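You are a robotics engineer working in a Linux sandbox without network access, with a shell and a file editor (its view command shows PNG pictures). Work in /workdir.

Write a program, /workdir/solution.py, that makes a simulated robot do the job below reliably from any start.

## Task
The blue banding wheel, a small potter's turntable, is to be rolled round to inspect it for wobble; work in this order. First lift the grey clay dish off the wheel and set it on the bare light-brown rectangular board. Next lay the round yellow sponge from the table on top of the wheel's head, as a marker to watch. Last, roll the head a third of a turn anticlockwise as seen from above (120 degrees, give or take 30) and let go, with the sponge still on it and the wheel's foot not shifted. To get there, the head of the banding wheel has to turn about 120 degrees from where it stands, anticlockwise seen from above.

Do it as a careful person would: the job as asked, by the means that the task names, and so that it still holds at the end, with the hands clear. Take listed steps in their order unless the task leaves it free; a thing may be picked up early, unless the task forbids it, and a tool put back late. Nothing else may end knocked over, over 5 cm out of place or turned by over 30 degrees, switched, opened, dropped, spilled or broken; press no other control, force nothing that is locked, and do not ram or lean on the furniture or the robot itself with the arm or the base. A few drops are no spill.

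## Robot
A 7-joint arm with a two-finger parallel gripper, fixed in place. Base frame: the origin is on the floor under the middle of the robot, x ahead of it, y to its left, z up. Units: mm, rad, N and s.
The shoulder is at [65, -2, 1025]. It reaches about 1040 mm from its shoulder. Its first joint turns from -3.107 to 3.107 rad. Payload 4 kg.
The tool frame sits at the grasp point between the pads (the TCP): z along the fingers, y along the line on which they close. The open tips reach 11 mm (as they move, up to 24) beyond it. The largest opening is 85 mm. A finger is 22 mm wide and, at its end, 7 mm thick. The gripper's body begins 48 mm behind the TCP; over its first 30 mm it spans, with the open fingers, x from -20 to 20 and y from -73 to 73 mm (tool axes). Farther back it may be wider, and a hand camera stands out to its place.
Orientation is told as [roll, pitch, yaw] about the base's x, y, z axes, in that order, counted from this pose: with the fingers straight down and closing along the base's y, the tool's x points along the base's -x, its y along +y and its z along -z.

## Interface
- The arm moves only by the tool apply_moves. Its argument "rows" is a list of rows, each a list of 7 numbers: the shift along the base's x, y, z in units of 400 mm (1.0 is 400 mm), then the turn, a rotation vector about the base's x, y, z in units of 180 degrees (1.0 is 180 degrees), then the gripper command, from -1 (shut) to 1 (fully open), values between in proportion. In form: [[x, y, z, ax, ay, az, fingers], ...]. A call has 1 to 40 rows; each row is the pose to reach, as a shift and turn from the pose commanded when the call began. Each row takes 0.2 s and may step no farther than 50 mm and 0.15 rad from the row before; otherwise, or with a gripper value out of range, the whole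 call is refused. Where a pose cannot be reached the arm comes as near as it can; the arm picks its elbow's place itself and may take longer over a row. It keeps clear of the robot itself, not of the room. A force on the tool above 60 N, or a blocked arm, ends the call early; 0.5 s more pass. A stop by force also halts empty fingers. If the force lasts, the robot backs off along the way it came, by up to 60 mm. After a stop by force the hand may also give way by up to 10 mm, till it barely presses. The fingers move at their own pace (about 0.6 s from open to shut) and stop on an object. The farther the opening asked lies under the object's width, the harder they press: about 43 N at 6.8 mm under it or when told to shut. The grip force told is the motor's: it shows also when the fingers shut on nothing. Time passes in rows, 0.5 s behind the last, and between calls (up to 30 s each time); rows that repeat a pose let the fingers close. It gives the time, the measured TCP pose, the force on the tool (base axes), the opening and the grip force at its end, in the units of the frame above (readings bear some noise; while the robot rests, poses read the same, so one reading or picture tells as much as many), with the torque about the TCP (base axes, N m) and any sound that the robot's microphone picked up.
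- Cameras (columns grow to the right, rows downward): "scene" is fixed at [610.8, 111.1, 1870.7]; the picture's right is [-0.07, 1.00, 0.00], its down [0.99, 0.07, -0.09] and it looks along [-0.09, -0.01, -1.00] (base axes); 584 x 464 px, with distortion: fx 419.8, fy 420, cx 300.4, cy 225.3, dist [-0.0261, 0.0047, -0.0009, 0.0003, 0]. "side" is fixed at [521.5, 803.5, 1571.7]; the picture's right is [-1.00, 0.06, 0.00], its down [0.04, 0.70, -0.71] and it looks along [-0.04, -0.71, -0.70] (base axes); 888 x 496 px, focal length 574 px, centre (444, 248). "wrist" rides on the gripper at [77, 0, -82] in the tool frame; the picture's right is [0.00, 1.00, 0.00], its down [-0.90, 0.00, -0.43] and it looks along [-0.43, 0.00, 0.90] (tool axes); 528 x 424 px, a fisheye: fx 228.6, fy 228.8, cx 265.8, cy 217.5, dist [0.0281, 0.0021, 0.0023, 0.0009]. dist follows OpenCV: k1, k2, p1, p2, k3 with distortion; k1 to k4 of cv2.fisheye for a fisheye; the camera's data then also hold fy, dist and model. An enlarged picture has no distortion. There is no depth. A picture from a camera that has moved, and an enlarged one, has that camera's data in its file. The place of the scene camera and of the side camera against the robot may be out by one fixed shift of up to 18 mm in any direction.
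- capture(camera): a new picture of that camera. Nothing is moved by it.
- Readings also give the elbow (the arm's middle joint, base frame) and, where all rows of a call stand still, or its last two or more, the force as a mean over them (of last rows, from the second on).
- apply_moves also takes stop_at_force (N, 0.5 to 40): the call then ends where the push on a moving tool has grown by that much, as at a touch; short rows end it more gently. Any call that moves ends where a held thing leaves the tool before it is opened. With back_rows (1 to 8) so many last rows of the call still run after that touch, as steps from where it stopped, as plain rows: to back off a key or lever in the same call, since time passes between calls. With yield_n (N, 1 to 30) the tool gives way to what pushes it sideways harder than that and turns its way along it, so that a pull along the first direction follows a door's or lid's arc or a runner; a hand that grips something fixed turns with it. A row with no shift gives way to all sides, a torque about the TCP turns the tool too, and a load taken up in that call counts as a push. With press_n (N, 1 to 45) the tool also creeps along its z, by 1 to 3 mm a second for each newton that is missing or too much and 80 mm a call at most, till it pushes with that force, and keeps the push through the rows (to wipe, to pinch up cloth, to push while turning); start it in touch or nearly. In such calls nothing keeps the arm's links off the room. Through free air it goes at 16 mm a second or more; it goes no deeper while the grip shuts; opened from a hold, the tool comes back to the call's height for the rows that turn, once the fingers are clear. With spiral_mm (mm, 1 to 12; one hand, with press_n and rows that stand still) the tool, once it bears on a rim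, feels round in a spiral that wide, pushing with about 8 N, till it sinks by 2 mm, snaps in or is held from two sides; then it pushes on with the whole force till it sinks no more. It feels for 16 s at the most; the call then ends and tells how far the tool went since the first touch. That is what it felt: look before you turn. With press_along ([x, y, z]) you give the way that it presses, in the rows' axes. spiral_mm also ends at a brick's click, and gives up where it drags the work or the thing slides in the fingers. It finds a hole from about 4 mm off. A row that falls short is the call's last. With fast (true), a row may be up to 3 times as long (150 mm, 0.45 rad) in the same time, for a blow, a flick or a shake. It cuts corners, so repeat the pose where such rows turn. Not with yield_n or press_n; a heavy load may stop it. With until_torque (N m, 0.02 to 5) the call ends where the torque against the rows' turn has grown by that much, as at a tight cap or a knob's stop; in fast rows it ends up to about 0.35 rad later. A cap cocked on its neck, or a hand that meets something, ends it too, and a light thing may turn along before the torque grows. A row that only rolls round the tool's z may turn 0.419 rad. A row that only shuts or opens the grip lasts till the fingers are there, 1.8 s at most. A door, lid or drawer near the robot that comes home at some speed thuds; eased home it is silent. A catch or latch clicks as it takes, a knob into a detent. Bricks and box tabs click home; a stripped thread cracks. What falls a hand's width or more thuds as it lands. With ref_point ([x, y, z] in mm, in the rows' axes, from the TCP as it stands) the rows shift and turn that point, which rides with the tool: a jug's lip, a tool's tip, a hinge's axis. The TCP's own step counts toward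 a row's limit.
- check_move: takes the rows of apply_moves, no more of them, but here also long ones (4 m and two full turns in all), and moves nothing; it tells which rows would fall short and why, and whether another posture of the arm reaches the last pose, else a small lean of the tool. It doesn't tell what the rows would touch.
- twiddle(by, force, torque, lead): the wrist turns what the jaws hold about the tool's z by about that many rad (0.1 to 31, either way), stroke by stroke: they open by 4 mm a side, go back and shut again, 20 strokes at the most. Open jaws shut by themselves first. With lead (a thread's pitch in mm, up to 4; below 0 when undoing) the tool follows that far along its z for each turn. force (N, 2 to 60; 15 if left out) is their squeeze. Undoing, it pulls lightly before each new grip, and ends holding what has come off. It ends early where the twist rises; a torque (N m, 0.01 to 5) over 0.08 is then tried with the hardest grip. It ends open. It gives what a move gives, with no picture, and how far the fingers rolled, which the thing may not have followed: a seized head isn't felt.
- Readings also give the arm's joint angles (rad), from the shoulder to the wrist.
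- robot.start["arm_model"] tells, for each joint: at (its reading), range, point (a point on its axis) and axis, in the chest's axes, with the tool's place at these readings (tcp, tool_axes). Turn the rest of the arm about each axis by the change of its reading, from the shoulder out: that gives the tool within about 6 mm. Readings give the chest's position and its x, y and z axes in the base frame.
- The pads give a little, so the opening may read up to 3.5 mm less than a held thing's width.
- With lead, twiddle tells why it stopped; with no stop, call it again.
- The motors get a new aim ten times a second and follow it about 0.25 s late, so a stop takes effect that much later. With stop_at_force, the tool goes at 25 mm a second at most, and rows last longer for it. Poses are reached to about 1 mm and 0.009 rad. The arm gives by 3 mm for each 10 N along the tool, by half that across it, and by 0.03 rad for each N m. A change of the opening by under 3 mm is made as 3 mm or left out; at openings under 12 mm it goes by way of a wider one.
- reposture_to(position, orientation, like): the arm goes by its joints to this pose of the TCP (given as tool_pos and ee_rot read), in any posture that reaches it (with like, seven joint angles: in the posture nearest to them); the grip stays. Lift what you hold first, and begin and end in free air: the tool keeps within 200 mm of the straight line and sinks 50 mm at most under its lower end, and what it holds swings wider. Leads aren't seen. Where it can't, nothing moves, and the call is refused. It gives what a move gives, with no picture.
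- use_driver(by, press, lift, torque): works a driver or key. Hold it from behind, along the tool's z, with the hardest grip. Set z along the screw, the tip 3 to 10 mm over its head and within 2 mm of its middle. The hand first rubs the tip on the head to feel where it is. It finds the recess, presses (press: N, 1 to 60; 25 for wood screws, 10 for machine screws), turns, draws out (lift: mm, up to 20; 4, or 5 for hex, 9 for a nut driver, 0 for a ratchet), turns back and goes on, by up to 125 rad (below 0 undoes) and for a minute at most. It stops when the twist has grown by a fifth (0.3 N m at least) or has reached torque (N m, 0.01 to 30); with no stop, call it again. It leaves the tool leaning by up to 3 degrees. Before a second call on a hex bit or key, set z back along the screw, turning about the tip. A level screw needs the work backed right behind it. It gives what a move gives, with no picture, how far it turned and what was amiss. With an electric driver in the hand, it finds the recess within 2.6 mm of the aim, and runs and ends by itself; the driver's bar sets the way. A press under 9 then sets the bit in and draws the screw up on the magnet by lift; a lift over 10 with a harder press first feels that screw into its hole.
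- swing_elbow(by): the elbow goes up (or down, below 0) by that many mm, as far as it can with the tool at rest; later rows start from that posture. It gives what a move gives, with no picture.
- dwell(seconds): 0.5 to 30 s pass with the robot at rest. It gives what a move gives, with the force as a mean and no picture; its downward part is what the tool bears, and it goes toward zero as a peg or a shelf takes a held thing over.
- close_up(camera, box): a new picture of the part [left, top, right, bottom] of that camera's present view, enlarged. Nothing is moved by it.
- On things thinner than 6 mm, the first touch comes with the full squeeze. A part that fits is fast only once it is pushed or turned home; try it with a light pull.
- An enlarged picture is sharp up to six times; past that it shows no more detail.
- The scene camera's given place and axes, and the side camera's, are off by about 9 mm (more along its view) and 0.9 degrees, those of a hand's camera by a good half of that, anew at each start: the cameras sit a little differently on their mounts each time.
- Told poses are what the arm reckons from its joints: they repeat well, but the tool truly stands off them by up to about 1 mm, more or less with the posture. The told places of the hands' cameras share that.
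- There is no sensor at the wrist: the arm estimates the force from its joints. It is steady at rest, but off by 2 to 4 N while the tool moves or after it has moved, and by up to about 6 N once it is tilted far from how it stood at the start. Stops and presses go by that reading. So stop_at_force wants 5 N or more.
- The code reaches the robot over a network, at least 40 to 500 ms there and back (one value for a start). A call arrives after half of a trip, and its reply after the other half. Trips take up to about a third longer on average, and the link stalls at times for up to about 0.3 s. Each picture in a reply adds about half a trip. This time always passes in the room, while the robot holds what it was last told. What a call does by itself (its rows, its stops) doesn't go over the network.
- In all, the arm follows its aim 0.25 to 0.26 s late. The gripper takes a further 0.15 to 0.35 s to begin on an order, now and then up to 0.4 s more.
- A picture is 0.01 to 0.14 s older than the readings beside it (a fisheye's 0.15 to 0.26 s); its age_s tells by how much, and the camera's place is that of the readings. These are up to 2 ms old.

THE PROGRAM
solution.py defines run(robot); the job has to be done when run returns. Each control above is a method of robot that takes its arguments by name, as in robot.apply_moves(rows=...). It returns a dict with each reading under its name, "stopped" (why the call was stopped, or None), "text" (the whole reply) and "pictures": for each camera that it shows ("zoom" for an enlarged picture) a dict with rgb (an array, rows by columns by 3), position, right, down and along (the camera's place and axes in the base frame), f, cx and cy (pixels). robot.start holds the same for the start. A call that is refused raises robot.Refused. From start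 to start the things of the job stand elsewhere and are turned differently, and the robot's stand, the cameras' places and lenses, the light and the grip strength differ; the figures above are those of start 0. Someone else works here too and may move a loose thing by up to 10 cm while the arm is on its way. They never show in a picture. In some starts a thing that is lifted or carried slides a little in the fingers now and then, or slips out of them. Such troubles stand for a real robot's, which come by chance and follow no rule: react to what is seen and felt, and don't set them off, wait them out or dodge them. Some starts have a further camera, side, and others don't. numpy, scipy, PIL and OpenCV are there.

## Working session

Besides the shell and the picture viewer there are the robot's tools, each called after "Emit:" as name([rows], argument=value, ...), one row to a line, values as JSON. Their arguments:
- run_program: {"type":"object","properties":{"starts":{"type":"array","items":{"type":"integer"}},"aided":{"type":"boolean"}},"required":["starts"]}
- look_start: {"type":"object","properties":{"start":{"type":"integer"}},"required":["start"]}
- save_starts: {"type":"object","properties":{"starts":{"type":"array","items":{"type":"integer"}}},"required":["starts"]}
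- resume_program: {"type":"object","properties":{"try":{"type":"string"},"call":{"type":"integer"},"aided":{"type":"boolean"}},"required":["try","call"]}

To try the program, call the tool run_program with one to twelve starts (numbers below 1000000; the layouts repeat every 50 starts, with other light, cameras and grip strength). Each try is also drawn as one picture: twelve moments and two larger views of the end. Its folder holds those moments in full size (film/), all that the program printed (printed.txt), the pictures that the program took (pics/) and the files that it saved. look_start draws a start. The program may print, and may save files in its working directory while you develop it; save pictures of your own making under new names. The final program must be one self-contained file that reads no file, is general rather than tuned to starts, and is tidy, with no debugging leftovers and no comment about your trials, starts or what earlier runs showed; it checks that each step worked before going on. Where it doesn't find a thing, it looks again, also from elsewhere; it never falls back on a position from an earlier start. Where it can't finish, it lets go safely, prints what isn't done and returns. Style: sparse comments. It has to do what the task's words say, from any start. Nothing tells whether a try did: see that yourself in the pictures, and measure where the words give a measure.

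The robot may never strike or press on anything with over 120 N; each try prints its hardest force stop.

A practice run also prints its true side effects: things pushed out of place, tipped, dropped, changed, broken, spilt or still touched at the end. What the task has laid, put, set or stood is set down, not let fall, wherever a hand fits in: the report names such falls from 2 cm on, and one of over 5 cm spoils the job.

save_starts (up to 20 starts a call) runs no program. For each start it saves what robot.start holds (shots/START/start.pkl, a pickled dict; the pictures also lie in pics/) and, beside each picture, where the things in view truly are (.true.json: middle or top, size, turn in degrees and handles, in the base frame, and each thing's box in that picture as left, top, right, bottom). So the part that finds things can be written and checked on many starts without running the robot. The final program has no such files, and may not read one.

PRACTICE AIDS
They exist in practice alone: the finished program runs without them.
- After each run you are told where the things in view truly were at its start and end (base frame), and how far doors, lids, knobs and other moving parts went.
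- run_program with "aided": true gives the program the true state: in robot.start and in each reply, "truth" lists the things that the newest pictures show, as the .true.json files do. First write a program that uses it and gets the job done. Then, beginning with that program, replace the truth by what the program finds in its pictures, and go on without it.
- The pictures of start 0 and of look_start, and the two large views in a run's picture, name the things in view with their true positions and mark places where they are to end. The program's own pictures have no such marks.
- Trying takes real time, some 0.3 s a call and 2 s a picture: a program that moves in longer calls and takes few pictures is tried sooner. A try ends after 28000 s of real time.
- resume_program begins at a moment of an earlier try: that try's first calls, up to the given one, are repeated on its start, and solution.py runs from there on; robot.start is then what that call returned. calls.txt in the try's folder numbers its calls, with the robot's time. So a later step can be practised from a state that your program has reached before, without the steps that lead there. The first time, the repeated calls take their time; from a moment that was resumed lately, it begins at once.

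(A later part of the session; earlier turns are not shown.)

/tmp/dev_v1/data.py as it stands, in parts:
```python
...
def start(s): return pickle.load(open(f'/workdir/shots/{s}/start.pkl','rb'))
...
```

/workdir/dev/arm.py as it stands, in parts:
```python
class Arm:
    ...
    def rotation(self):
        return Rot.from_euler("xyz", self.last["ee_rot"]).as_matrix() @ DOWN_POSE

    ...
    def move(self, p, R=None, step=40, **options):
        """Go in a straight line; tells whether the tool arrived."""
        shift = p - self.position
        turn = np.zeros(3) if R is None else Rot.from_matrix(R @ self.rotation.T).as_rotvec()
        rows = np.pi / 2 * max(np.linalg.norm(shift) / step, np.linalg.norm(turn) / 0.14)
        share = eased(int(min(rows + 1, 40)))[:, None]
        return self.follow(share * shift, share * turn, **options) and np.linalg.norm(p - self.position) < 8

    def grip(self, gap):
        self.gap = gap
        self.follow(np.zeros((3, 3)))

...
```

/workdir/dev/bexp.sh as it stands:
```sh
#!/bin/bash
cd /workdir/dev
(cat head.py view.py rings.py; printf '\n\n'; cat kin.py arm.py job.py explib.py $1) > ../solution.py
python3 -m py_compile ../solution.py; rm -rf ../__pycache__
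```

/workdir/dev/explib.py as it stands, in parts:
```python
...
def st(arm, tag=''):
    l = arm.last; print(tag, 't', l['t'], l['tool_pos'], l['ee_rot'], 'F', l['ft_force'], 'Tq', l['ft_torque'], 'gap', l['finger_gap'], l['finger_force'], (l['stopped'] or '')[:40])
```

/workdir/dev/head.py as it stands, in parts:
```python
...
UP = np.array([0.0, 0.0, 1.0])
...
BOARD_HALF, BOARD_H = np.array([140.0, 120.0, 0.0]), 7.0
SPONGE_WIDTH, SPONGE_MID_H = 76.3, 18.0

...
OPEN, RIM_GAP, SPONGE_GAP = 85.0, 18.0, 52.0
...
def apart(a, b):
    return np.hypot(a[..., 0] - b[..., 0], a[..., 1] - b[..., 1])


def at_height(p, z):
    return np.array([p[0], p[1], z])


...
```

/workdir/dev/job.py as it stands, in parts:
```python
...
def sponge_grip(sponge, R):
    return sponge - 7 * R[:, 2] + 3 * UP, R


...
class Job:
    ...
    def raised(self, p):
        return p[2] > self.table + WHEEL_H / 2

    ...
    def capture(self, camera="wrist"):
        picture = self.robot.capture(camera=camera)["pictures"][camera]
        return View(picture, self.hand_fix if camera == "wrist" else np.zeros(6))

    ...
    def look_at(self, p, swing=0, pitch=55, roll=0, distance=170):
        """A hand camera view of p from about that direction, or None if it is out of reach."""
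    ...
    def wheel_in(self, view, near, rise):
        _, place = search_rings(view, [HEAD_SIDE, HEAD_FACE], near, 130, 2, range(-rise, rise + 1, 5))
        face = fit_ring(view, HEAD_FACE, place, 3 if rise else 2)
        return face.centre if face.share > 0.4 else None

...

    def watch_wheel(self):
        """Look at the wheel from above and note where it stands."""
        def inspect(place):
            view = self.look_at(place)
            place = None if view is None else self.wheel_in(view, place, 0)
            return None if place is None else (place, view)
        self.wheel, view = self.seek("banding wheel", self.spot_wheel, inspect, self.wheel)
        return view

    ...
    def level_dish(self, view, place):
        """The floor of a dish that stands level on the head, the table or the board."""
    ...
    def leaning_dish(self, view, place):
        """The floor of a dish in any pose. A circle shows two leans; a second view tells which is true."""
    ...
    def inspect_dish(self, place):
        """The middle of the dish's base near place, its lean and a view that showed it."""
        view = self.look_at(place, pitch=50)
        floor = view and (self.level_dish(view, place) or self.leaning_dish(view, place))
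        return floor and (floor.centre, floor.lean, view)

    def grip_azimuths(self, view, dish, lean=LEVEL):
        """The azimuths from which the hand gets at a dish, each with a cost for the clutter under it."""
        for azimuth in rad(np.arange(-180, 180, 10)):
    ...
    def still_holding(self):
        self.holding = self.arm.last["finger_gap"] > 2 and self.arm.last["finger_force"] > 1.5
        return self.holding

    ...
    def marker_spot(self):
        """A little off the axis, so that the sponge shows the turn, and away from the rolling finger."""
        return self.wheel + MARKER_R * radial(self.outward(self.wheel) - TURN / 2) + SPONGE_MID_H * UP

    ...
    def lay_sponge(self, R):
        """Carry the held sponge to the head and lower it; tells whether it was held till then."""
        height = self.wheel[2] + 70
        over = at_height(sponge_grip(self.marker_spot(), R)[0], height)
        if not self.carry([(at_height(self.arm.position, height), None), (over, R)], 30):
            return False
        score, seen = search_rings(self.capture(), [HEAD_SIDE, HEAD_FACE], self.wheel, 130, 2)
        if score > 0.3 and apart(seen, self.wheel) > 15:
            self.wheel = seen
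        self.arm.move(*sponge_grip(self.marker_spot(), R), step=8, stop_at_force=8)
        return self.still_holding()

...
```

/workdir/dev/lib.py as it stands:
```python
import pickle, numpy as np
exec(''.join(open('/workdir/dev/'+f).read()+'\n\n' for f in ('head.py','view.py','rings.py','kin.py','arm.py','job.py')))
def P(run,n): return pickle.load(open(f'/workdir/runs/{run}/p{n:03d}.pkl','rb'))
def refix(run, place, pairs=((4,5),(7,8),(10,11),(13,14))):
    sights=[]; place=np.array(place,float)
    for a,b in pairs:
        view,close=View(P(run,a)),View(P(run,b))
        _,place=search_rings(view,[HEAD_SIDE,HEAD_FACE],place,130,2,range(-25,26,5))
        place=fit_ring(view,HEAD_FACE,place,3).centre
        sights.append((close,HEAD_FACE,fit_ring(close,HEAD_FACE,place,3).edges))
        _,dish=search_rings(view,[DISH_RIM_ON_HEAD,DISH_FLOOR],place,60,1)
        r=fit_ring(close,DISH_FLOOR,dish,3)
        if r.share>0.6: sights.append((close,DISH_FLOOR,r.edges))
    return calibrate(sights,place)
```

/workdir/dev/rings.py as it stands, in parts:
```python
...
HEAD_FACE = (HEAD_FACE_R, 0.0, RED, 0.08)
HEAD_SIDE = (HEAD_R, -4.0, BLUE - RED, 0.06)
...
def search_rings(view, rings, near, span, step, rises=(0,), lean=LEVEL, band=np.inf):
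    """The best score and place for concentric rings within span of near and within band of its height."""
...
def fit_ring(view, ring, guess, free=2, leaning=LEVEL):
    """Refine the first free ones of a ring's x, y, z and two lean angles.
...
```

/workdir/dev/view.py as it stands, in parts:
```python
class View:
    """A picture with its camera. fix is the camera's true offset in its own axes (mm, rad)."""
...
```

View /workdir/runs/016_start109/film.png

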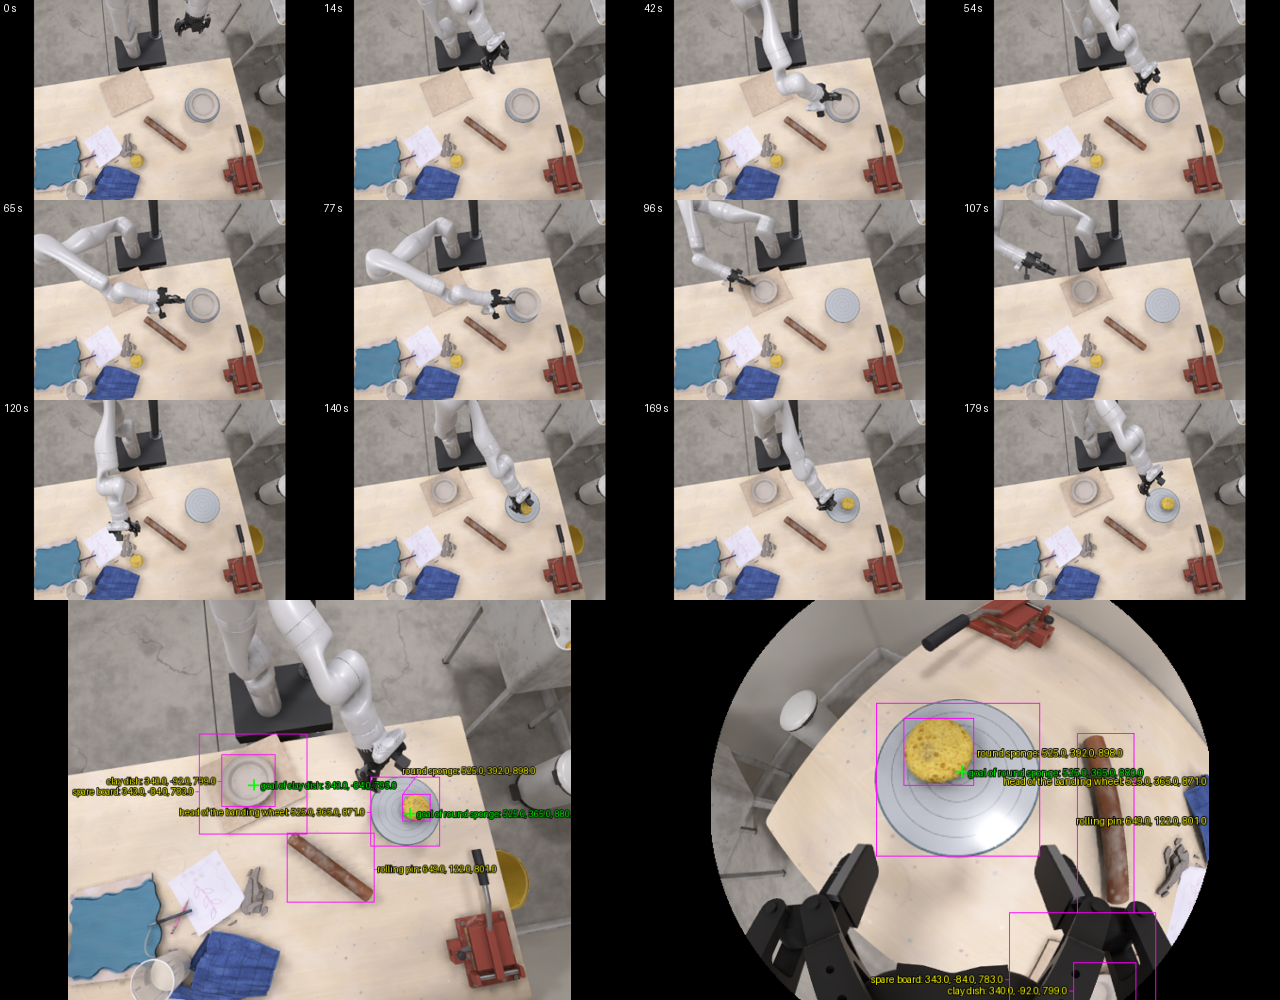

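```bash
cd /workdir/runs && grep -v "search_rings\|fit_ring\|  T \|rim_share" 016_start109/log.txt | sed -n '22,80p' | sed 's/F \[.*gap/gap/' | cut -c1-170
```

```text
    search_board -> (0.57, [322.8, -130.71, 787.05], 0.24)
16 reposture_to 0 {} t 53.9 [437.2, 295.1, 1010.9] [-0.002, 0.695, -2.468] gap 85.3 0.1 q [0.49, 0.09, -0.18, 2.15, 0.02, 0.21, 0.0]   
17 capture {'camera': 'wrist'}
18 close_up {'camera': 'wrist', 'box': [146, 62, 376, 292]}
    ** inspect_dish -> ([522.51, 363.49, 880.05], arr(3, 3), View)
    ** dish_route -> (1.40, 1.05, (([508.83, 285.92, 961.91], arr(3, 3)), ([473.92, 86.86, 961.91], arr(3, 3)), ([378.26, -57.16, 961.91], arr(3, 3)), ([283.41, -198.93, 
19 apply_moves 3 {} t 59.7 [437.4, 295.1, 1010.8] [-0.002, 0.695, -2.469] gap 18.0 0.0 q [0.49, 0.09, -0.18, 2.15, 0.02, 0.21, 0.0]   
20 reposture_to 0 {} t 64.8 [497.6, 219.9, 1000.0] [-1.032, 0.004, 2.969] gap 18.0 0.0 q [-0.89, 1.0, -1.4, 1.94, 0.03, 0.48, -0.31]   
21 apply_moves 2 {} t 66.0 [497.3, 221.7, 955.6] [-1.033, -0.004, 2.969] gap 18.0 0.1 q [-0.86, 1.08, -1.32, 1.98, 0.06, 0.4, -0.26]   
22 capture {'camera': 'wrist'}
23 apply_moves 6 {'stop_at_force': 9} t 69.4 [501.7, 249.7, 922.6] [-1.023, -0.003, 2.962] gap 18.0 0.1 q [-0.76, 1.11, -1.25, 2.0, 0.08, 0.28, -0.26]   
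24 apply_moves 5 {'stop_at_force': 9} t 71.5 [506.5, 270.4, 910.6] [-1.03, 0.002, 2.969] gap 18.0 0.0 q [-0.69, 1.14, -1.22, 1.99, 0.08, 0.23, -0.25]   
25 apply_moves 5 {'stop_at_force': 9} t 73.3 [509.1, 286.4, 909.6] [-1.028, 0.002, 2.969] gap 18.0 0.4 q [-0.65, 1.13, -1.21, 1.98, 0.07, 0.2, -0.26]   
26 apply_moves 3 {} t 75.4 [509.2, 286.3, 909.5] [-1.03, 0.002, 2.967] gap 4.3 18.8 q [-0.65, 1.13, -1.21, 1.98, 0.07, 0.2, -0.26]   
    ** pick_dish -> True
27 apply_moves 6 {} t 77.5 [508.1, 285.5, 961.9] [-1.031, 0.002, 2.969] gap 4.9 18.9 q [-0.68, 1.03, -1.28, 1.95, 0.02, 0.29, -0.31]   
    ** lift_dish -> True
28 apply_moves 11 {} t 80.7 [474.5, 86.7, 962.1] [-1.031, 0.0, 2.967] gap 4.9 19.2 q [-1.2, 1.12, -1.39, 1.93, 0.09, 0.72, -0.13]   
29 apply_moves 10 {} t 83.5 [378.2, -57.1, 961.5] [-1.032, -0.004, 2.79] gap 4.9 18.7 q [-1.72, 1.14, -1.44, 2.02, 0.12, 0.94, -0.03]   
30 apply_moves 9 {} t 86.2 [282.7, -198.8, 961.9] [-1.028, 0.0, 2.618] gap 4.9 18.6 q [-2.09, 1.2, -1.43, 1.83, 0.18, 1.29, 0.09]   
31 capture {'camera': 'wrist'}
    search_board -> (0.65, [338.8, -90.71, 787.05], 1.88)
32 apply_moves 4 {} t 89.8 [297.7, -161.6, 962.7] [-1.026, -0.002, 2.62] gap 4.9 18.6 q [-2.07, 1.18, -1.45, 1.94, 0.16, 1.17, 0.05]   
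33 apply_moves 10 {} t 92.7 [298.0, -162.5, 843.9] [-1.028, 0.0, 2.62] gap 4.9 18.9 q [-2.02, 1.36, -1.23, 1.97, 0.35, 1.02, 0.15]   
34 apply_moves 11 {'stop_at_force': 14} t 95.8 [297.4, -163.1, 816.8] [-1.038, 0.003, 2.613] gap 4.3 18.7 q [-2.02, 1.42, -1.18, 1.97, 0.39, 0.99, 0.18]   
    ** set_dish_down -> True
35 apply_moves 3 {} t 97.5 [297.3, -163.0, 816.8] [-1.037, 0.003, 2.611] gap 18.0 0.0 q [-2.02, 1.42, -1.18, 1.97, 0.39, 0.99, 0.18]   
36 apply_moves 2 {} t 98.8 [291.1, -172.8, 816.7] [-1.037, 0.005, 2.611] gap 18.0 0.1 q [-2.03, 1.42, -1.19, 1.94, 0.39, 1.02, 0.19]   
37 apply_moves 7 {} t 101.1 [273.6, -202.8, 836.6] [-1.037, 0.003, 2.611] gap 18.0 0.1 q [-2.07, 1.39, -1.22, 1.86, 0.35, 1.15, 0.22]   
38 apply_moves 7 {} t 103.4 [273.1, -202.7, 1000.5] [-1.035, 0.004, 2.611] gap 18.0 0.0 q [-2.13, 1.13, -1.48, 1.79, 0.1, 1.36, 0.09]   
39 apply_moves 3 {} t 106.0 [273.1, -202.6, 1000.2] [-1.037, 0.004, 2.613] gap 85.3 0.0 q [-2.13, 1.14, -1.48, 1.79, 0.1, 1.36, 0.09]   
REFUSED reposture_to it found no way there; nothing moved
40 apply_moves 12 {} t 109.8 [303.7, -78.3, 1000.4] [0.005, 0.169, 2.836] gap 85.3 0.0 q [-2.38, 0.29, -2.26, 2.18, 0.31, 1.0, -0.34]   
41 capture {'camera': 'wrist'}
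42 close_up {'camera': 'wrist', 'box': [148, 53, 378, 283]}
    ** inspect_dish -> ([338.83, -93.37, 787.05], arr(3, 3), View)
    search_board -> (0.73, [338.8, -86.71, 787.05], 1.88)
43 capture {'camera': 'scene'}
    search_sponge -> ([763.87, -83.9, 798.05], 73.57)
44 reposture_to 0 {} t 119.8 [623.2, -67.1, 1000.3] [0.002, 0.609, 3.026] gap 85.3 0.1 q [-0.14, 0.31, -0.02, 1.84, 0.01, 0.38, -0.0]   
45 capture {'camera': 'wrist'}
    search_sponge -> ([781.28, -68.77, 798.05], 76.77)
    ** sponge_in -> [781.28, -68.77, 798.05]
46 reposture_to 0 {} t 122.4 [730.4, -63.8, 999.7] [0.0, 0.695, 3.047] gap 85.3 0.0 q [-0.11, 0.5, -0.01, 1.59, 0.02, 0.36, -0.01]   
47 apply_moves 6 {} t 124.5 [729.8, -64.4, 859.4] [0.002, 0.702, 3.056] gap 85.3 0.0 q [-0.11, 0.72, -0.02, 1.75, 0.02, -0.03, -0.0]   
48 capture {'camera': 'wrist'}
    search_sponge -> ([781.09, -69.04, 798.05], 78.68)
49 apply_moves 10 {'stop_at_force': 8} t 129.0 [776.5, -68.1, 806.9] [0.0, 0.7, 3.048] gap 85.3 0.0 q [-0.1, 0.89, 0.0, 1.59, 0.01, -0.03, -0.01]   
50 apply_moves 3 {} t 131.4 [776.2, -68.2, 806.8] [0.001, 0.7, 3.048] gap 53.9 5.4 q [-0.1, 0.89, 0.0, 1.59, 0.01, -0.04, -0.01]   
    ** pick_sponge -> True
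51 apply_moves 8 {} t 133.9 [776.4, -68.0, 950.4] [0.001, 0.7, 3.048] gap 53.6 4.6 q [-0.1, 0.66, -0.0, 1.49, 0.01, 0.3, -0.01]   
52 apply_moves 26 {} t 140.0 [543.0, 351.3, 949.1] [-0.002, 0.693, -2.471] gap 53.6 5.1 q [0.52, 0.44, -0.12, 1.91, 0.08, 0.1, -0.01]   
53 capture {'camera': 'wrist'}
54 apply_moves 9 {'stop_at_force': 8} t 143.7 [544.0, 350.1, 907.4] [0.002, 0.705, -2.462] gap 53.9 5.2 q [0.52, 0.52, -0.1, 1.97, 0.09, -0.04, -0.0]   
    ** lay_sponge -> True
55 apply_moves 3 {} t 145.8 [543.9, 350.2, 907.3] [0.002, 0.703, -2.462] gap 84.7 0.0 q [0.52, 0.52, -0.1, 1.97, 0.09, -0.04, -0.0]   
56 apply_moves 6 {} t 147.9 [508.1, 322.2, 960.2] [0.001, 0.705, -2.463] gap 84.7 0.0 q [0.45, 0.34, -0.18, 2.05, 0.09, 0.06, 0.0]   
57 apply_moves 2 {} t 149.2 [508.6, 321.9, 1000.9] [0.001, 0.705, -2.463] gap 84.7 0.0 q [0.4, 0.27, -0.24, 1.98, 0.07, 0.2, 0.02]   
58 reposture_to 0 {} t 150.8 [446.3, 302.4, 1019.4] [0.005, 0.613, -2.466] gap 84.7 0.1 q [0.62, 0.12, -0.04, 2.03, 0.0, 0.39, 0.01]   
```

```bash
cd /workdir/runs && cat > ../dev/moved.py <<'E'
import sys,re,glob,numpy as np
for d in sorted(glob.glob('/workdir/runs/0*')):
    if len(sys.argv)>1 and not d.split('/')[-1].startswith(sys.argv[1]): continue
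    try: t=open(d+'/log.txt').read().splitlines()
    except: continue
    first={}; picked=set(); out=[]
    for l in t:
        if '** pick_dish' in l or 'stop_at_force' in l: picked.add('clay dish')
        if '** pick_sponge' in l: picked.add('round sponge')
        m=re.match(r'\s+T (clay dish|spare board|round sponge) \[(.*?)\]',l)
        if m and m.group(1) not in picked:
            p=np.array(eval(m.group(2)))
            if m.group(1) in first and np.linalg.norm(p-first[m.group(1)])>3: out.append((m.group(1),first[m.group(1)].tolist(),p.tolist()))
            first[m.group(1)]=p
    if out: print(d.split('/')[-1],out)
E
python3 ../dev/moved.py; python3 - <<'E'
import json,glob
for s in (17,):
    for f in glob.glob(f'/workdir/shots/{s}/pics/*scene*.true.json'):
        d=json.load(open(f)); 
        for t in (d if isinstance(d,list) else d.get('things',d)):
            print(str(t)[:200])
E
ls /workdir/shots
```

```text
008_start13 [('spare board', [370.0, 206.0, 783.0], [362.0, 204.0, 783.0])]
{'name': 'clay dish', 'centre': [771.0, 362.0, 892.0], 'size': [170.0, 170.0, 24.0], 'yaw': -88.0, 'tilt': 0, 'foot_top_z': [880.0, 904.0], 'box': [190, 332, 289, 436]}
{'name': 'spare board', 'centre': [445.0, 124.0, 783.0], 'size': [280.0, 240.0, 7.0], 'yaw': -102.0, 'tilt': 0, 'foot_top_z': [780.0, 787.0], 'box': [286, 148, 420, 288]}
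{'name': 'round sponge', 'centre': [781.0, -70.0, 798.0], 'corners': [[813.0, -89.0, 798.0], [797.0, -36.0, 799.0], [746.0, -53.0, 798.0], [765.0, -104.0, 798.0]], 'top_z': 817.0, 'box': [158, 172, 19
{'name': 'banding wheel', 'top': [756.0, 365.0, 880.0], 'size': [140.0, 140.0], 'yaw': -90.0}
{'name': 'head of the banding wheel', 'centre': [756.0, 365.0, 871.0], 'handles': [[654.0, 365.0, 874.0]], 'moves': 'turns', 'axis': [0.0, 0.0, 1.0], 'pivot': [756.0, 365.0, 860.0], 'now': 0.0, 'shut_
0
1
10
11
12
13
14
15
16
17
18
19
2
3
4
5
6
7
8
9
```

```bash
cd /workdir/runs && python3 - <<'E'
import glob,re,numpy as np
np.set_printoptions(precision=1,suppress=True)
rows=[]
for d in sorted(glob.glob('01[56]_*')):
    t=open(d+'/log.txt').read().splitlines()
    S=W=w=None; r=[]
    for l in t:
        m=re.match(r'\s+T round sponge (\[.*?\])',l)
        if m: S=np.array(eval(m.group(1)))
        m=re.match(r'\s+T head of the banding wheel (\[.*?\])',l)
        if m: W=np.array(eval(m.group(1)))
        m=re.match(r'\s+\*\* wheel_in -> (\[.*?\])',l)
        if m: w=np.array(eval(m.group(1)))
        m=re.match(r'\s+\*\* sponge_in -> (\[.*?\])',l)
        if m and S[2]>850:
            s=np.array(eval(m.group(1))); u=(W-[62,-3,0])[:2]; u/=np.linalg.norm(u)
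            e=((s-w)-(S-W))[:2]; r+= [e@u, e@[-u[1],u[0]]]
    rows.append(r)
rows=np.array(rows); print(rows.mean(0),rows.std(0))
E
```

```text
[1.3 0.5 1.4 0.2] [0.4 0.3 0.5 0.4]
```

```bash
cd /workdir/dev && python3 - <<'E'
s=open('head.py').read()
s=s.replace("SPONGE_WIDTH, SPONGE_MID_H = 76.3, 18.0","SPONGE_WIDTH, SPONGE_MID_H = 76.3, 19.5")
open('head.py','w').write(s)
s=open('job.py').read()
s=s.replace("sponge - 7 * R[:, 2] + 3 * UP, R","sponge - 7 * R[:, 2] + 1.5 * UP, R")
s=s.replace('''        score, seen = search_rings(self.capture(), [HEAD_SIDE, HEAD_FACE], self.wheel, 130, 2)
        if score > 0.3 and apart(seen, self.wheel) > 15:
            self.wheel = seen
''','''        self.note_wheel(self.capture())
''')
s=s.replace('''    def watch_wheel(self):''','''    def note_wheel(self, view):
        """Take over the wheel's place from a passing view if it has been moved."""
        score, seen = search_rings(view, [HEAD_SIDE, HEAD_FACE], self.wheel, 130, 2)
        if score > 0.3 and apart(seen, self.wheel) > 15:
            self.wheel = seen

    def watch_wheel(self):''')
s=s.replace('''        view = self.look_at(place, pitch=50)
        floor = view and (self.level_dish(view, place) or self.leaning_dish(view, place))
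''','''        view = self.look_at(place, pitch=50)
        if view is None:
            return None
        self.note_wheel(view)
        floor = self.level_dish(view, place) or self.leaning_dish(view, place)
''')
open('job.py','w').write(s)
E
cat > t17.py <<'E'
from lib import *
import glob,re
np.set_printoptions(precision=1,suppress=True)
# false alarms of note_wheel in every wrist view of the finished runs
bad=0;n=0;lo=[]
for d in sorted(glob.glob('/workdir/runs/01[56]_*')):
    t=open(d+'/log.txt').read().splitlines()
    W=None
    for l in t:
        m=re.match(r'\s+\*\* measure_wheel -> (\[.*?\])',l)
        if m: W=np.array(eval(m.group(1)))
        m=re.match(r'\s+calibrate -> \((\[.*?\])',l)
        if m: fix=np.array(eval(m.group(1)))
        m=re.match(r"(\d+) capture \{'camera': 'wrist'",l)
        if m and W is not None:
            v=View(P(d.split('/')[-1],int(m.group(1))),np.r_[fix[:3],0,0,0])
            sc,seen=search_rings(v,[HEAD_SIDE,HEAD_FACE],W,130,2); n+=1
            if apart(seen,W)>15: lo.append((round(float(sc),2),round(float(apart(seen,W))),d[-8:],m.group(1)))
print(n,sorted(lo)[::-1][:10])
E
python3 t17.py
```

```text
216 [(0.36, 38, '_start18', '23'), (0.33, 19, '_start64', '34'), (0.26, 48, 'start104', '25'), (0.25, 24, '_start18', '32'), (0.19, 46, 'start102', '31'), (0.15, 51, 'start101', '32'), (0.12, 36, 'start106', '31'), (0.11, 91, '_start63', '31'), (0.1, 16, '_start69', '31'), (0.07, 130, 'start106', '40')]
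```

```bash
cd /workdir/dev && python3 - <<'E'
s=open('job.py').read()
s=s.replace('''        score, seen = search_rings(view, [HEAD_SIDE, HEAD_FACE], self.wheel, 130, 2)
        if score > 0.3 and apart(seen, self.wheel) > 15:
''','''        seen = self.wheel_in(view, self.wheel, 0)
        if seen is not None and apart(seen, self.wheel) > 15:
''')
open('job.py','w').write(s)
E
cat > t17.py <<'E'
from lib import *
import glob,re,collections
np.set_printoptions(precision=1,suppress=True)
n=0;lo=[];by=collections.defaultdict(list)
for d in sorted(glob.glob('/workdir/runs/01[56]_*')):
    t=open(d+'/log.txt').read().splitlines()
    W=None;k=0
    for l in t:
        m=re.match(r'\s+\*\* measure_wheel -> (\[.*?\])',l)
        if m: W=np.array(eval(m.group(1)))
        m=re.match(r'\s+calibrate -> \((\[.*?\])',l)
        if m: fix=np.array(eval(m.group(1)))
        m=re.match(r"(\d+) capture \{'camera': 'wrist'",l)
        if m and W is not None:
            v=View(P(d.split('/')[-1],int(m.group(1))),np.r_[fix[:3],0,0,0])
            sc,seen=search_rings(v,[HEAD_SIDE,HEAD_FACE],W+[60,-50,0],130,2); n+=1
            f=fit_ring(v,HEAD_FACE,seen)
            by[k].append(f.share if apart(f.centre,W)<15 else 0); k+=1
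            if apart(f.centre,W)>15: lo.append((round(float(f.share),2),round(float(apart(f.centre,W))),d[-8:],m.group(1)))
print(n,sorted(lo)[::-1][:8])
for k in by: print(k,np.round(np.percentile(by[k],[0,25,50,100]),2).tolist())
E
python3 t17.py
```

```text
216 [(0.71, 38, '_start18', '23'), (0.57, 15, '_start62', '31'), (0.49, 23, '_start64', '34'), (0.47, 39, 'start102', '31'), (0.42, 40, 'start104', '25'), (0.42, 23, '_start18', '32'), (0.26, 84, '_start63', '31'), (0.24, 18, 'start106', '31')]
0 [0.5, 0.62, 0.72, 0.85]
1 [0.0, 0.41, 0.42, 0.48]
2 [0.0, 0.0, 0.42, 0.95]
3 [0.0, 0.0, 0.0, 0.42]
4 [0.0, 0.3, 0.45, 0.68]
5 [0.0, 0.0, 0.0, 0.0]
6 [0.54, 0.57, 0.58, 0.66]
7 [0.52, 0.95, 1.0, 1.0]
8 [0.63, 0.81, 1.0, 1.0]
```

```bash
cd /workdir/dev && python3 - <<'E'
s=open('job.py').read()
s=s.replace('''        self.note_wheel(view)
        floor = self.level''','''        if self.raised(place):
            self.note_wheel(view)
        floor = self.level''')
open('job.py','w').write(s)
E
cat > faults.py <<'E'


# ---- fault injection (development only)
def _inject(plan):
    def once(cls, name, wrapper):
        orig = getattr(cls, name); state = {'n': 0}
        def g(*a, **k):
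            state['n'] += 1
            return wrapper(orig, *a, **k) if state['n'] == 1 else orig(*a, **k)
        setattr(cls, name, g)
    def drop(job):
        gap = job.arm.gap; job.arm.grip(OPEN if gap else 30); job.arm.grip(gap)
    for fault, arg in plan.items():
        if fault == 'noside':
            def w(orig, self, robot): orig(self, robot); self.fixed_cameras = ['scene']
            once(Job, '__init__', w)
        if fault == 'sponge':
            def w(orig, self, place, arg=arg):
                s, v = orig(self, place); return s + [*arg, 0], v
            once(Job, 'inspect_sponge', w)
        if fault == 'dish':
            def w(orig, self, place, arg=arg):
                d, l, v = orig(self, place); return d + [*arg, 0], l, v
            once(Job, 'inspect_dish', w)
        if fault == 'wheel':
            def w(orig, self, place, arg=arg):
                d, l, v = orig(self, place); self.wheel = self.wheel + [*arg, 0]; return d + [*arg, 0], l, v
            once(Job, 'inspect_dish', w)
        if fault == 'board':
            def w(orig, self, arg=arg):
                orig(self); self.board = self.board._replace(centre=self.board.centre + [*arg, 0])
            once(Job, 'find_board', w)
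        if fault == 'dropsponge':
            def w(orig, self, R, arg=arg):
                h = self.wheel[2] + 70; a = at_height(self.arm.position, h); b = at_height(sponge_grip(self.marker_spot(), R)[0], h)
                self.carry([(a, None), (a + arg * (b - a), None)], 30); drop(self); return self.still_holding()
            once(Job, 'lay_sponge', w)
        if fault == 'dropdish':
            orig_carry = Job.carry; st = {'done': False}
            def carry(self, poses, step, arg=arg, orig_carry=orig_carry, st=st):
                if st['done'] or step != 30 or self.arm.gap: return orig_carry(self, poses, step)
                st['done'] = True; i = int(arg); orig_carry(self, poses[:i], step)
                self.arm.move(self.arm.position + (arg - i) * (poses[i][0] - self.arm.position), poses[i][1], step)
                self.arm.grip(OPEN); self.arm.move(self.arm.position - 25 * self.arm.rotation[:, 2]); self.arm.grip(0)
                return self.still_holding()
            Job.carry = carry
_run0 = run
def run(robot):
    plan = PLANS[int(round(sum(robot.start['joint angles']) * 1000)) % len(PLANS)] if isinstance(PLANS, list) else None
    print(plan); _inject(plan); _run0(robot)
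E
cat > bfault.sh <<'E'
#!/bin/bash
cd /workdir/dev
(echo "PLANS = $1"; cat faults.py devlog.py) > /tmp/e.py; ./bexp.sh /tmp/e.py
E
chmod +x bfault.sh
./bfault.sh "[{'noside':1,'sponge':(50,60),'dish':(20,25),'board':(70,-60)},{'noside':1,'sponge':(-70,-30),'wheel':(-40,70),'board':(-30,90)},{'noside':1,'sponge':(10,-90),'wheel':(-80,-40),'board':(-60,-70)}]"
```

```text
(no output)
```

Emit:
run_program(starts=[110,111,112,114,115,116], aided=true)

```text
start 110: the program ran to its end; ended at 191 s after 91 calls; force stops 0; side effects: none; picture: runs/017_start110/film.png
truly, at the start (base frame, mm): clay dish middle [650.0, 390.0, 892.0], turned -90.0 degrees; spare board middle [419.0, 2.0, 783.0], turned -155.0 degrees; round sponge middle [831.0, -120.0, 798.0]; banding wheel top [650.0, 390.0, 880.0], turned -90.0 degrees; head of the banding wheel middle [650.0, 390.0, 871.0], turned to -0.0 degrees (shut 0.0, open 360.0)
truly, at the end (base frame, mm): clay dish middle [425.0, 2.0, 799.0], turned -91.0 degrees; spare board middle [419.0, 2.0, 783.0], turned -155.0 degrees; round sponge middle [647.0, 417.0, 898.0]; banding wheel top [650.0, 390.0, 880.0], turned 27.0 degrees; head of the banding wheel middle [650.0, 390.0, 871.0], turned to 117.1 degrees (shut 0.0, open 360.0); banding wheel middle [650.0, 390.0, 811.0], turned -90.0 degrees; rolling pin middle [774.0, 147.0, 801.0], turned 44.0 degrees
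truly, parts that move: head of the banding wheel turns from 0 (shut) to 360 (open) degrees: -0 at the start, -1.4 to 119.4 on the way, 117.1 at the end; lever of the tile press turns from 0 (shut) to 88 (open) degrees: -0 at the start, -0 to -0 on the way, -0 at the end; lifting knob of the tile press slides from 0 (shut) to 10 (open) mm: -0 at the start, -0 to -0 on the way, -0 at the end
{'noside': 1, 'sponge': (50, 60), 'dish': (20, 25), 'board': (70, -60)}
The head has turned by 115 degrees.
calls 91

start 111: the program ran to its end; ended at 195 s after 92 calls; force stops 0; side effects: none; picture: runs/017_start111/film.png
truly, at the start (base frame, mm): clay dish middle [825.0, 365.0, 892.0], turned -90.0 degrees; spare board middle [484.0, 114.0, 783.0], turned 51.0 degrees; round sponge middle [831.0, -70.0, 798.0]; banding wheel top [825.0, 365.0, 880.0], turned -90.0 degrees; head of the banding wheel middle [825.0, 365.0, 871.0], turned to -0.0 degrees (shut 0.0, open 360.0)
truly, at the end (base frame, mm): clay dish middle [485.0, 112.0, 799.0], turned -37.0 degrees; spare board middle [484.0, 114.0, 783.0], turned 51.0 degrees; round sponge middle [825.0, 391.0, 898.0]; banding wheel top [825.0, 365.0, 880.0], turned 30.0 degrees; head of the banding wheel middle [825.0, 365.0, 871.0], turned to 119.6 degrees (shut 0.0, open 360.0); banding wheel middle [825.0, 365.0, 811.0], turned -90.0 degrees; lever of the tile press middle [957.0, 545.0, 834.0], turned to -0.0 degrees (shut 0.0, open 88.0); rolling pin middle [949.0, 122.0, 801.0], turned 44.0 degrees; lifting knob of the tile press middle [1000.0, 516.0, 809.0], slid to -0.0 (shut 0.0, open 10.0)
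truly, parts that move: head of the banding wheel turns from 0 (shut) to 360 (open) degrees: -0 at the start, -0 to 120.8 on the way, 119.6 at the end; lever of the tile press turns from 0 (shut) to 88 (open) degrees: -0 at the start, -0 to -0 on the way, -0 at the end; lifting knob of the tile press slides from 0 (shut) to 10 (open) mm: -0 at the start, -0 to -0 on the way, -0 at the end
{'noside': 1, 'sponge': (10, -90), 'wheel': (-80, -40), 'board': (-60, -70)}
The head has turned by 114 degrees.
calls 92

start 112: the program ran to its end; ended at 222 s after 90 calls; force stops 0; side effects: none; picture: runs/017_start112/film.png
truly, at the start (base frame, mm): clay dish middle [700.0, 429.0, 892.0], turned -90.0 degrees; spare board middle [445.0, -58.0, 783.0], turned -116.0 degrees; round sponge middle [881.0, -70.0, 798.0]; banding wheel top [700.0, 429.0, 880.0], turned -90.0 degrees; head of the banding wheel middle [700.0, 429.0, 871.0], turned to -0.0 degrees (shut 0.0, open 360.0); clay scrap middle [729.0, -126.0, 783.0], turned -90.0 degrees; clay scrap middle [757.0, -105.0, 792.0], turned -87.0 degrees
truly, at the end (base frame, mm): clay dish middle [442.0, -63.0, 799.0], turned -89.0 degrees; spare board middle [445.0, -58.0, 783.0], turned -116.0 degrees; round sponge middle [701.0, 456.0, 898.0]; banding wheel top [700.0, 429.0, 880.0], turned 28.0 degrees; head of the banding wheel middle [700.0, 429.0, 871.0], turned to 118.3 degrees (shut 0.0, open 360.0); banding wheel middle [700.0, 429.0, 811.0], turned -90.0 degrees; rolling pin middle [824.0, 186.0, 801.0], turned 44.0 degrees
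truly, parts that move: head of the banding wheel turns from 0 (shut) to 360 (open) degrees: -0 at the start, -0 to 119.2 on the way, 118.3 at the end; lever of the tile press turns from 0 (shut) to 88 (open) degrees: -0 at the start, -0 to -0 on the way, -0 at the end; lifting knob of the tile press slides from 0 (shut) to 10 (open) mm: -0 at the start, -0 to -0 on the way, -0 at the end
{'noside': 1, 'sponge': (10, -90), 'wheel': (-80, -40), 'board': (-60, -70)}
The head has turned by 112 degrees.
calls 90

start 114: the program ran to its end; ended at 206 s after 90 calls; force stops 0; side effects: none; picture: runs/017_start114/film.png
truly, at the start (base frame, mm): clay dish middle [691.0, 365.0, 892.0], turned -90.0 degrees; spare board middle [424.0, -51.0, 783.0], turned 167.0 degrees; round sponge middle [831.0, -70.0, 798.0]; banding wheel top [691.0, 365.0, 880.0], turned -90.0 degrees; head of the banding wheel middle [691.0, 365.0, 871.0], turned to -0.0 degrees (shut 0.0, open 360.0); left table drawer middle [525.0, 90.0, 674.0], slid to 0.0 (shut 0.0, open 330.0)
truly, at the end (base frame, mm): clay dish middle [423.0, -50.0, 799.0], turned -92.0 degrees; spare board middle [424.0, -51.0, 783.0], turned 167.0 degrees; round sponge middle [689.0, 391.0, 898.0]; banding wheel top [691.0, 365.0, 880.0], turned 30.0 degrees; head of the banding wheel middle [691.0, 365.0, 871.0], turned to 120.0 degrees (shut 0.0, open 360.0); banding wheel middle [691.0, 365.0, 811.0], turned -90.0 degrees; rolling pin middle [815.0, 122.0, 801.0], turned 44.0 degrees; left table drawer middle [525.0, 90.0, 674.0], slid to 0.0 (shut 0.0, open 330.0)
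truly, parts that move: head of the banding wheel turns from 0 (shut) to 360 (open) degrees: -0 at the start, -0.2 to 121.5 on the way, 120 at the end; left table drawer slides from 0 (shut) to 330 (open) mm: 0 at the start, 0 to 0 on the way, 0 at the end; lever of the tile press turns from 0 (shut) to 88 (open) degrees: -0 at the start, -0 to -0 on the way, -0 at the end; lifting knob of the tile press slides from 0 (shut) to 10 (open) mm: -0 at the start, -0 to -0 on the way, -0 at the end
{'noside': 1, 'sponge': (50, 60), 'dish': (20, 25), 'board': (70, -60)}
The head has turned by 116 degrees.
calls 90

start 115: the program ran to its end; ended at 196 s after 91 calls; force stops 0; side effects: none; picture: runs/017_start115/film.png
truly, at the start (base frame, mm): clay dish middle [525.0, 365.0, 892.0], turned -90.0 degrees; spare board middle [343.0, 99.0, 783.0], turned -1.0 degrees; round sponge middle [781.0, -70.0, 798.0]; banding wheel top [525.0, 365.0, 880.0], turned -90.0 degrees; head of the banding wheel middle [525.0, 365.0, 871.0], turned to -0.0 degrees (shut 0.0, open 360.0); rolling pin middle [649.0, 122.0, 801.0], turned 44.0 degrees
truly, at the end (base frame, mm): clay dish middle [344.0, 93.0, 799.0], turned -80.0 degrees; spare board middle [343.0, 99.0, 783.0], turned -1.0 degrees; round sponge middle [520.0, 391.0, 898.0]; banding wheel top [525.0, 365.0, 880.0], turned 31.0 degrees; head of the banding wheel middle [525.0, 365.0, 871.0], turned to 121.2 degrees (shut 0.0, open 360.0); banding wheel middle [525.0, 365.0, 811.0], turned -90.0 degrees; rolling pin middle [649.0, 122.0, 801.0], turned 44.0 degrees
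truly, parts that move: head of the banding wheel turns from 0 (shut) to 360 (open) degrees: -0 at the start, -0.4 to 121.7 on the way, 121.2 at the end; lever of the tile press turns from 0 (shut) to 88 (open) degrees: -0 at the start, -0 to -0 on the way, -0 at the end; lifting knob of the tile press slides from 0 (shut) to 10 (open) mm: -0 at the start, -0 to -0 on the way, -0 at the end
{'noside': 1, 'sponge': (10, -90), 'wheel': (-80, -40), 'board': (-60, -70)}
The head has turned by 118 degrees.
calls 91

start 116: the program ran to its end; ended at 211 s after 91 calls; force stops 0; side effects: none; picture: runs/017_start116/film.png
truly, at the start (base frame, mm): clay dish middle [631.0, 365.0, 892.0], turned -90.0 degrees; spare board middle [421.0, 100.0, 783.0], turned -90.0 degrees; round sponge middle [881.0, -70.0, 798.0]; banding wheel top [631.0, 365.0, 880.0], turned -90.0 degrees; head of the banding wheel middle [631.0, 365.0, 871.0], turned to -0.0 degrees (shut 0.0, open 360.0)
truly, at the end (base frame, mm): clay dish middle [419.0, 106.0, 799.0], turned -72.0 degrees; spare board middle [421.0, 100.0, 783.0], turned -90.0 degrees; round sponge middle [628.0, 390.0, 898.0]; banding wheel top [631.0, 365.0, 880.0], turned 26.0 degrees; head of the banding wheel middle [631.0, 365.0, 871.0], turned to 115.9 degrees (shut 0.0, open 360.0); banding wheel middle [631.0, 365.0, 811.0], turned -90.0 degrees; rolling pin middle [755.0, 122.0, 801.0], turned 44.0 degrees
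truly, parts that move: head of the banding wheel turns from 0 (shut) to 360 (open) degrees: -0 at the start, -0.2 to 118.6 on the way, 115.9 at the end; lever of the tile press turns from 0 (shut) to 88 (open) degrees: -0 at the start, -0 to -0 on the way, -0 at the end; lifting knob of the tile press slides from 0 (shut) to 10 (open) mm: -0 at the start, -0 to -0 on the way, -0 at the end
{'noside': 1, 'sponge': (-70, -30), 'wheel': (-40, 70), 'board': (-30, 90)}
The head has turned by 112 degrees.
calls 91
```

```bash
cd /workdir/dev && ./bfault.sh "[{'dropsponge':0.2,'dropdish':0.5},{'dropsponge':0.45,'dropdish':1.0},{'dropsponge':0.7,'dropdish':1.6},{'dropsponge':0.8,'dropdish':2.5},{'dropsponge':0.35,'dropdish':0.75},{'dropsponge':0.6,'dropdish':2.1},{'dropsponge':0.9,'dropdish':0.3}]"
```

```text
(no output)
```

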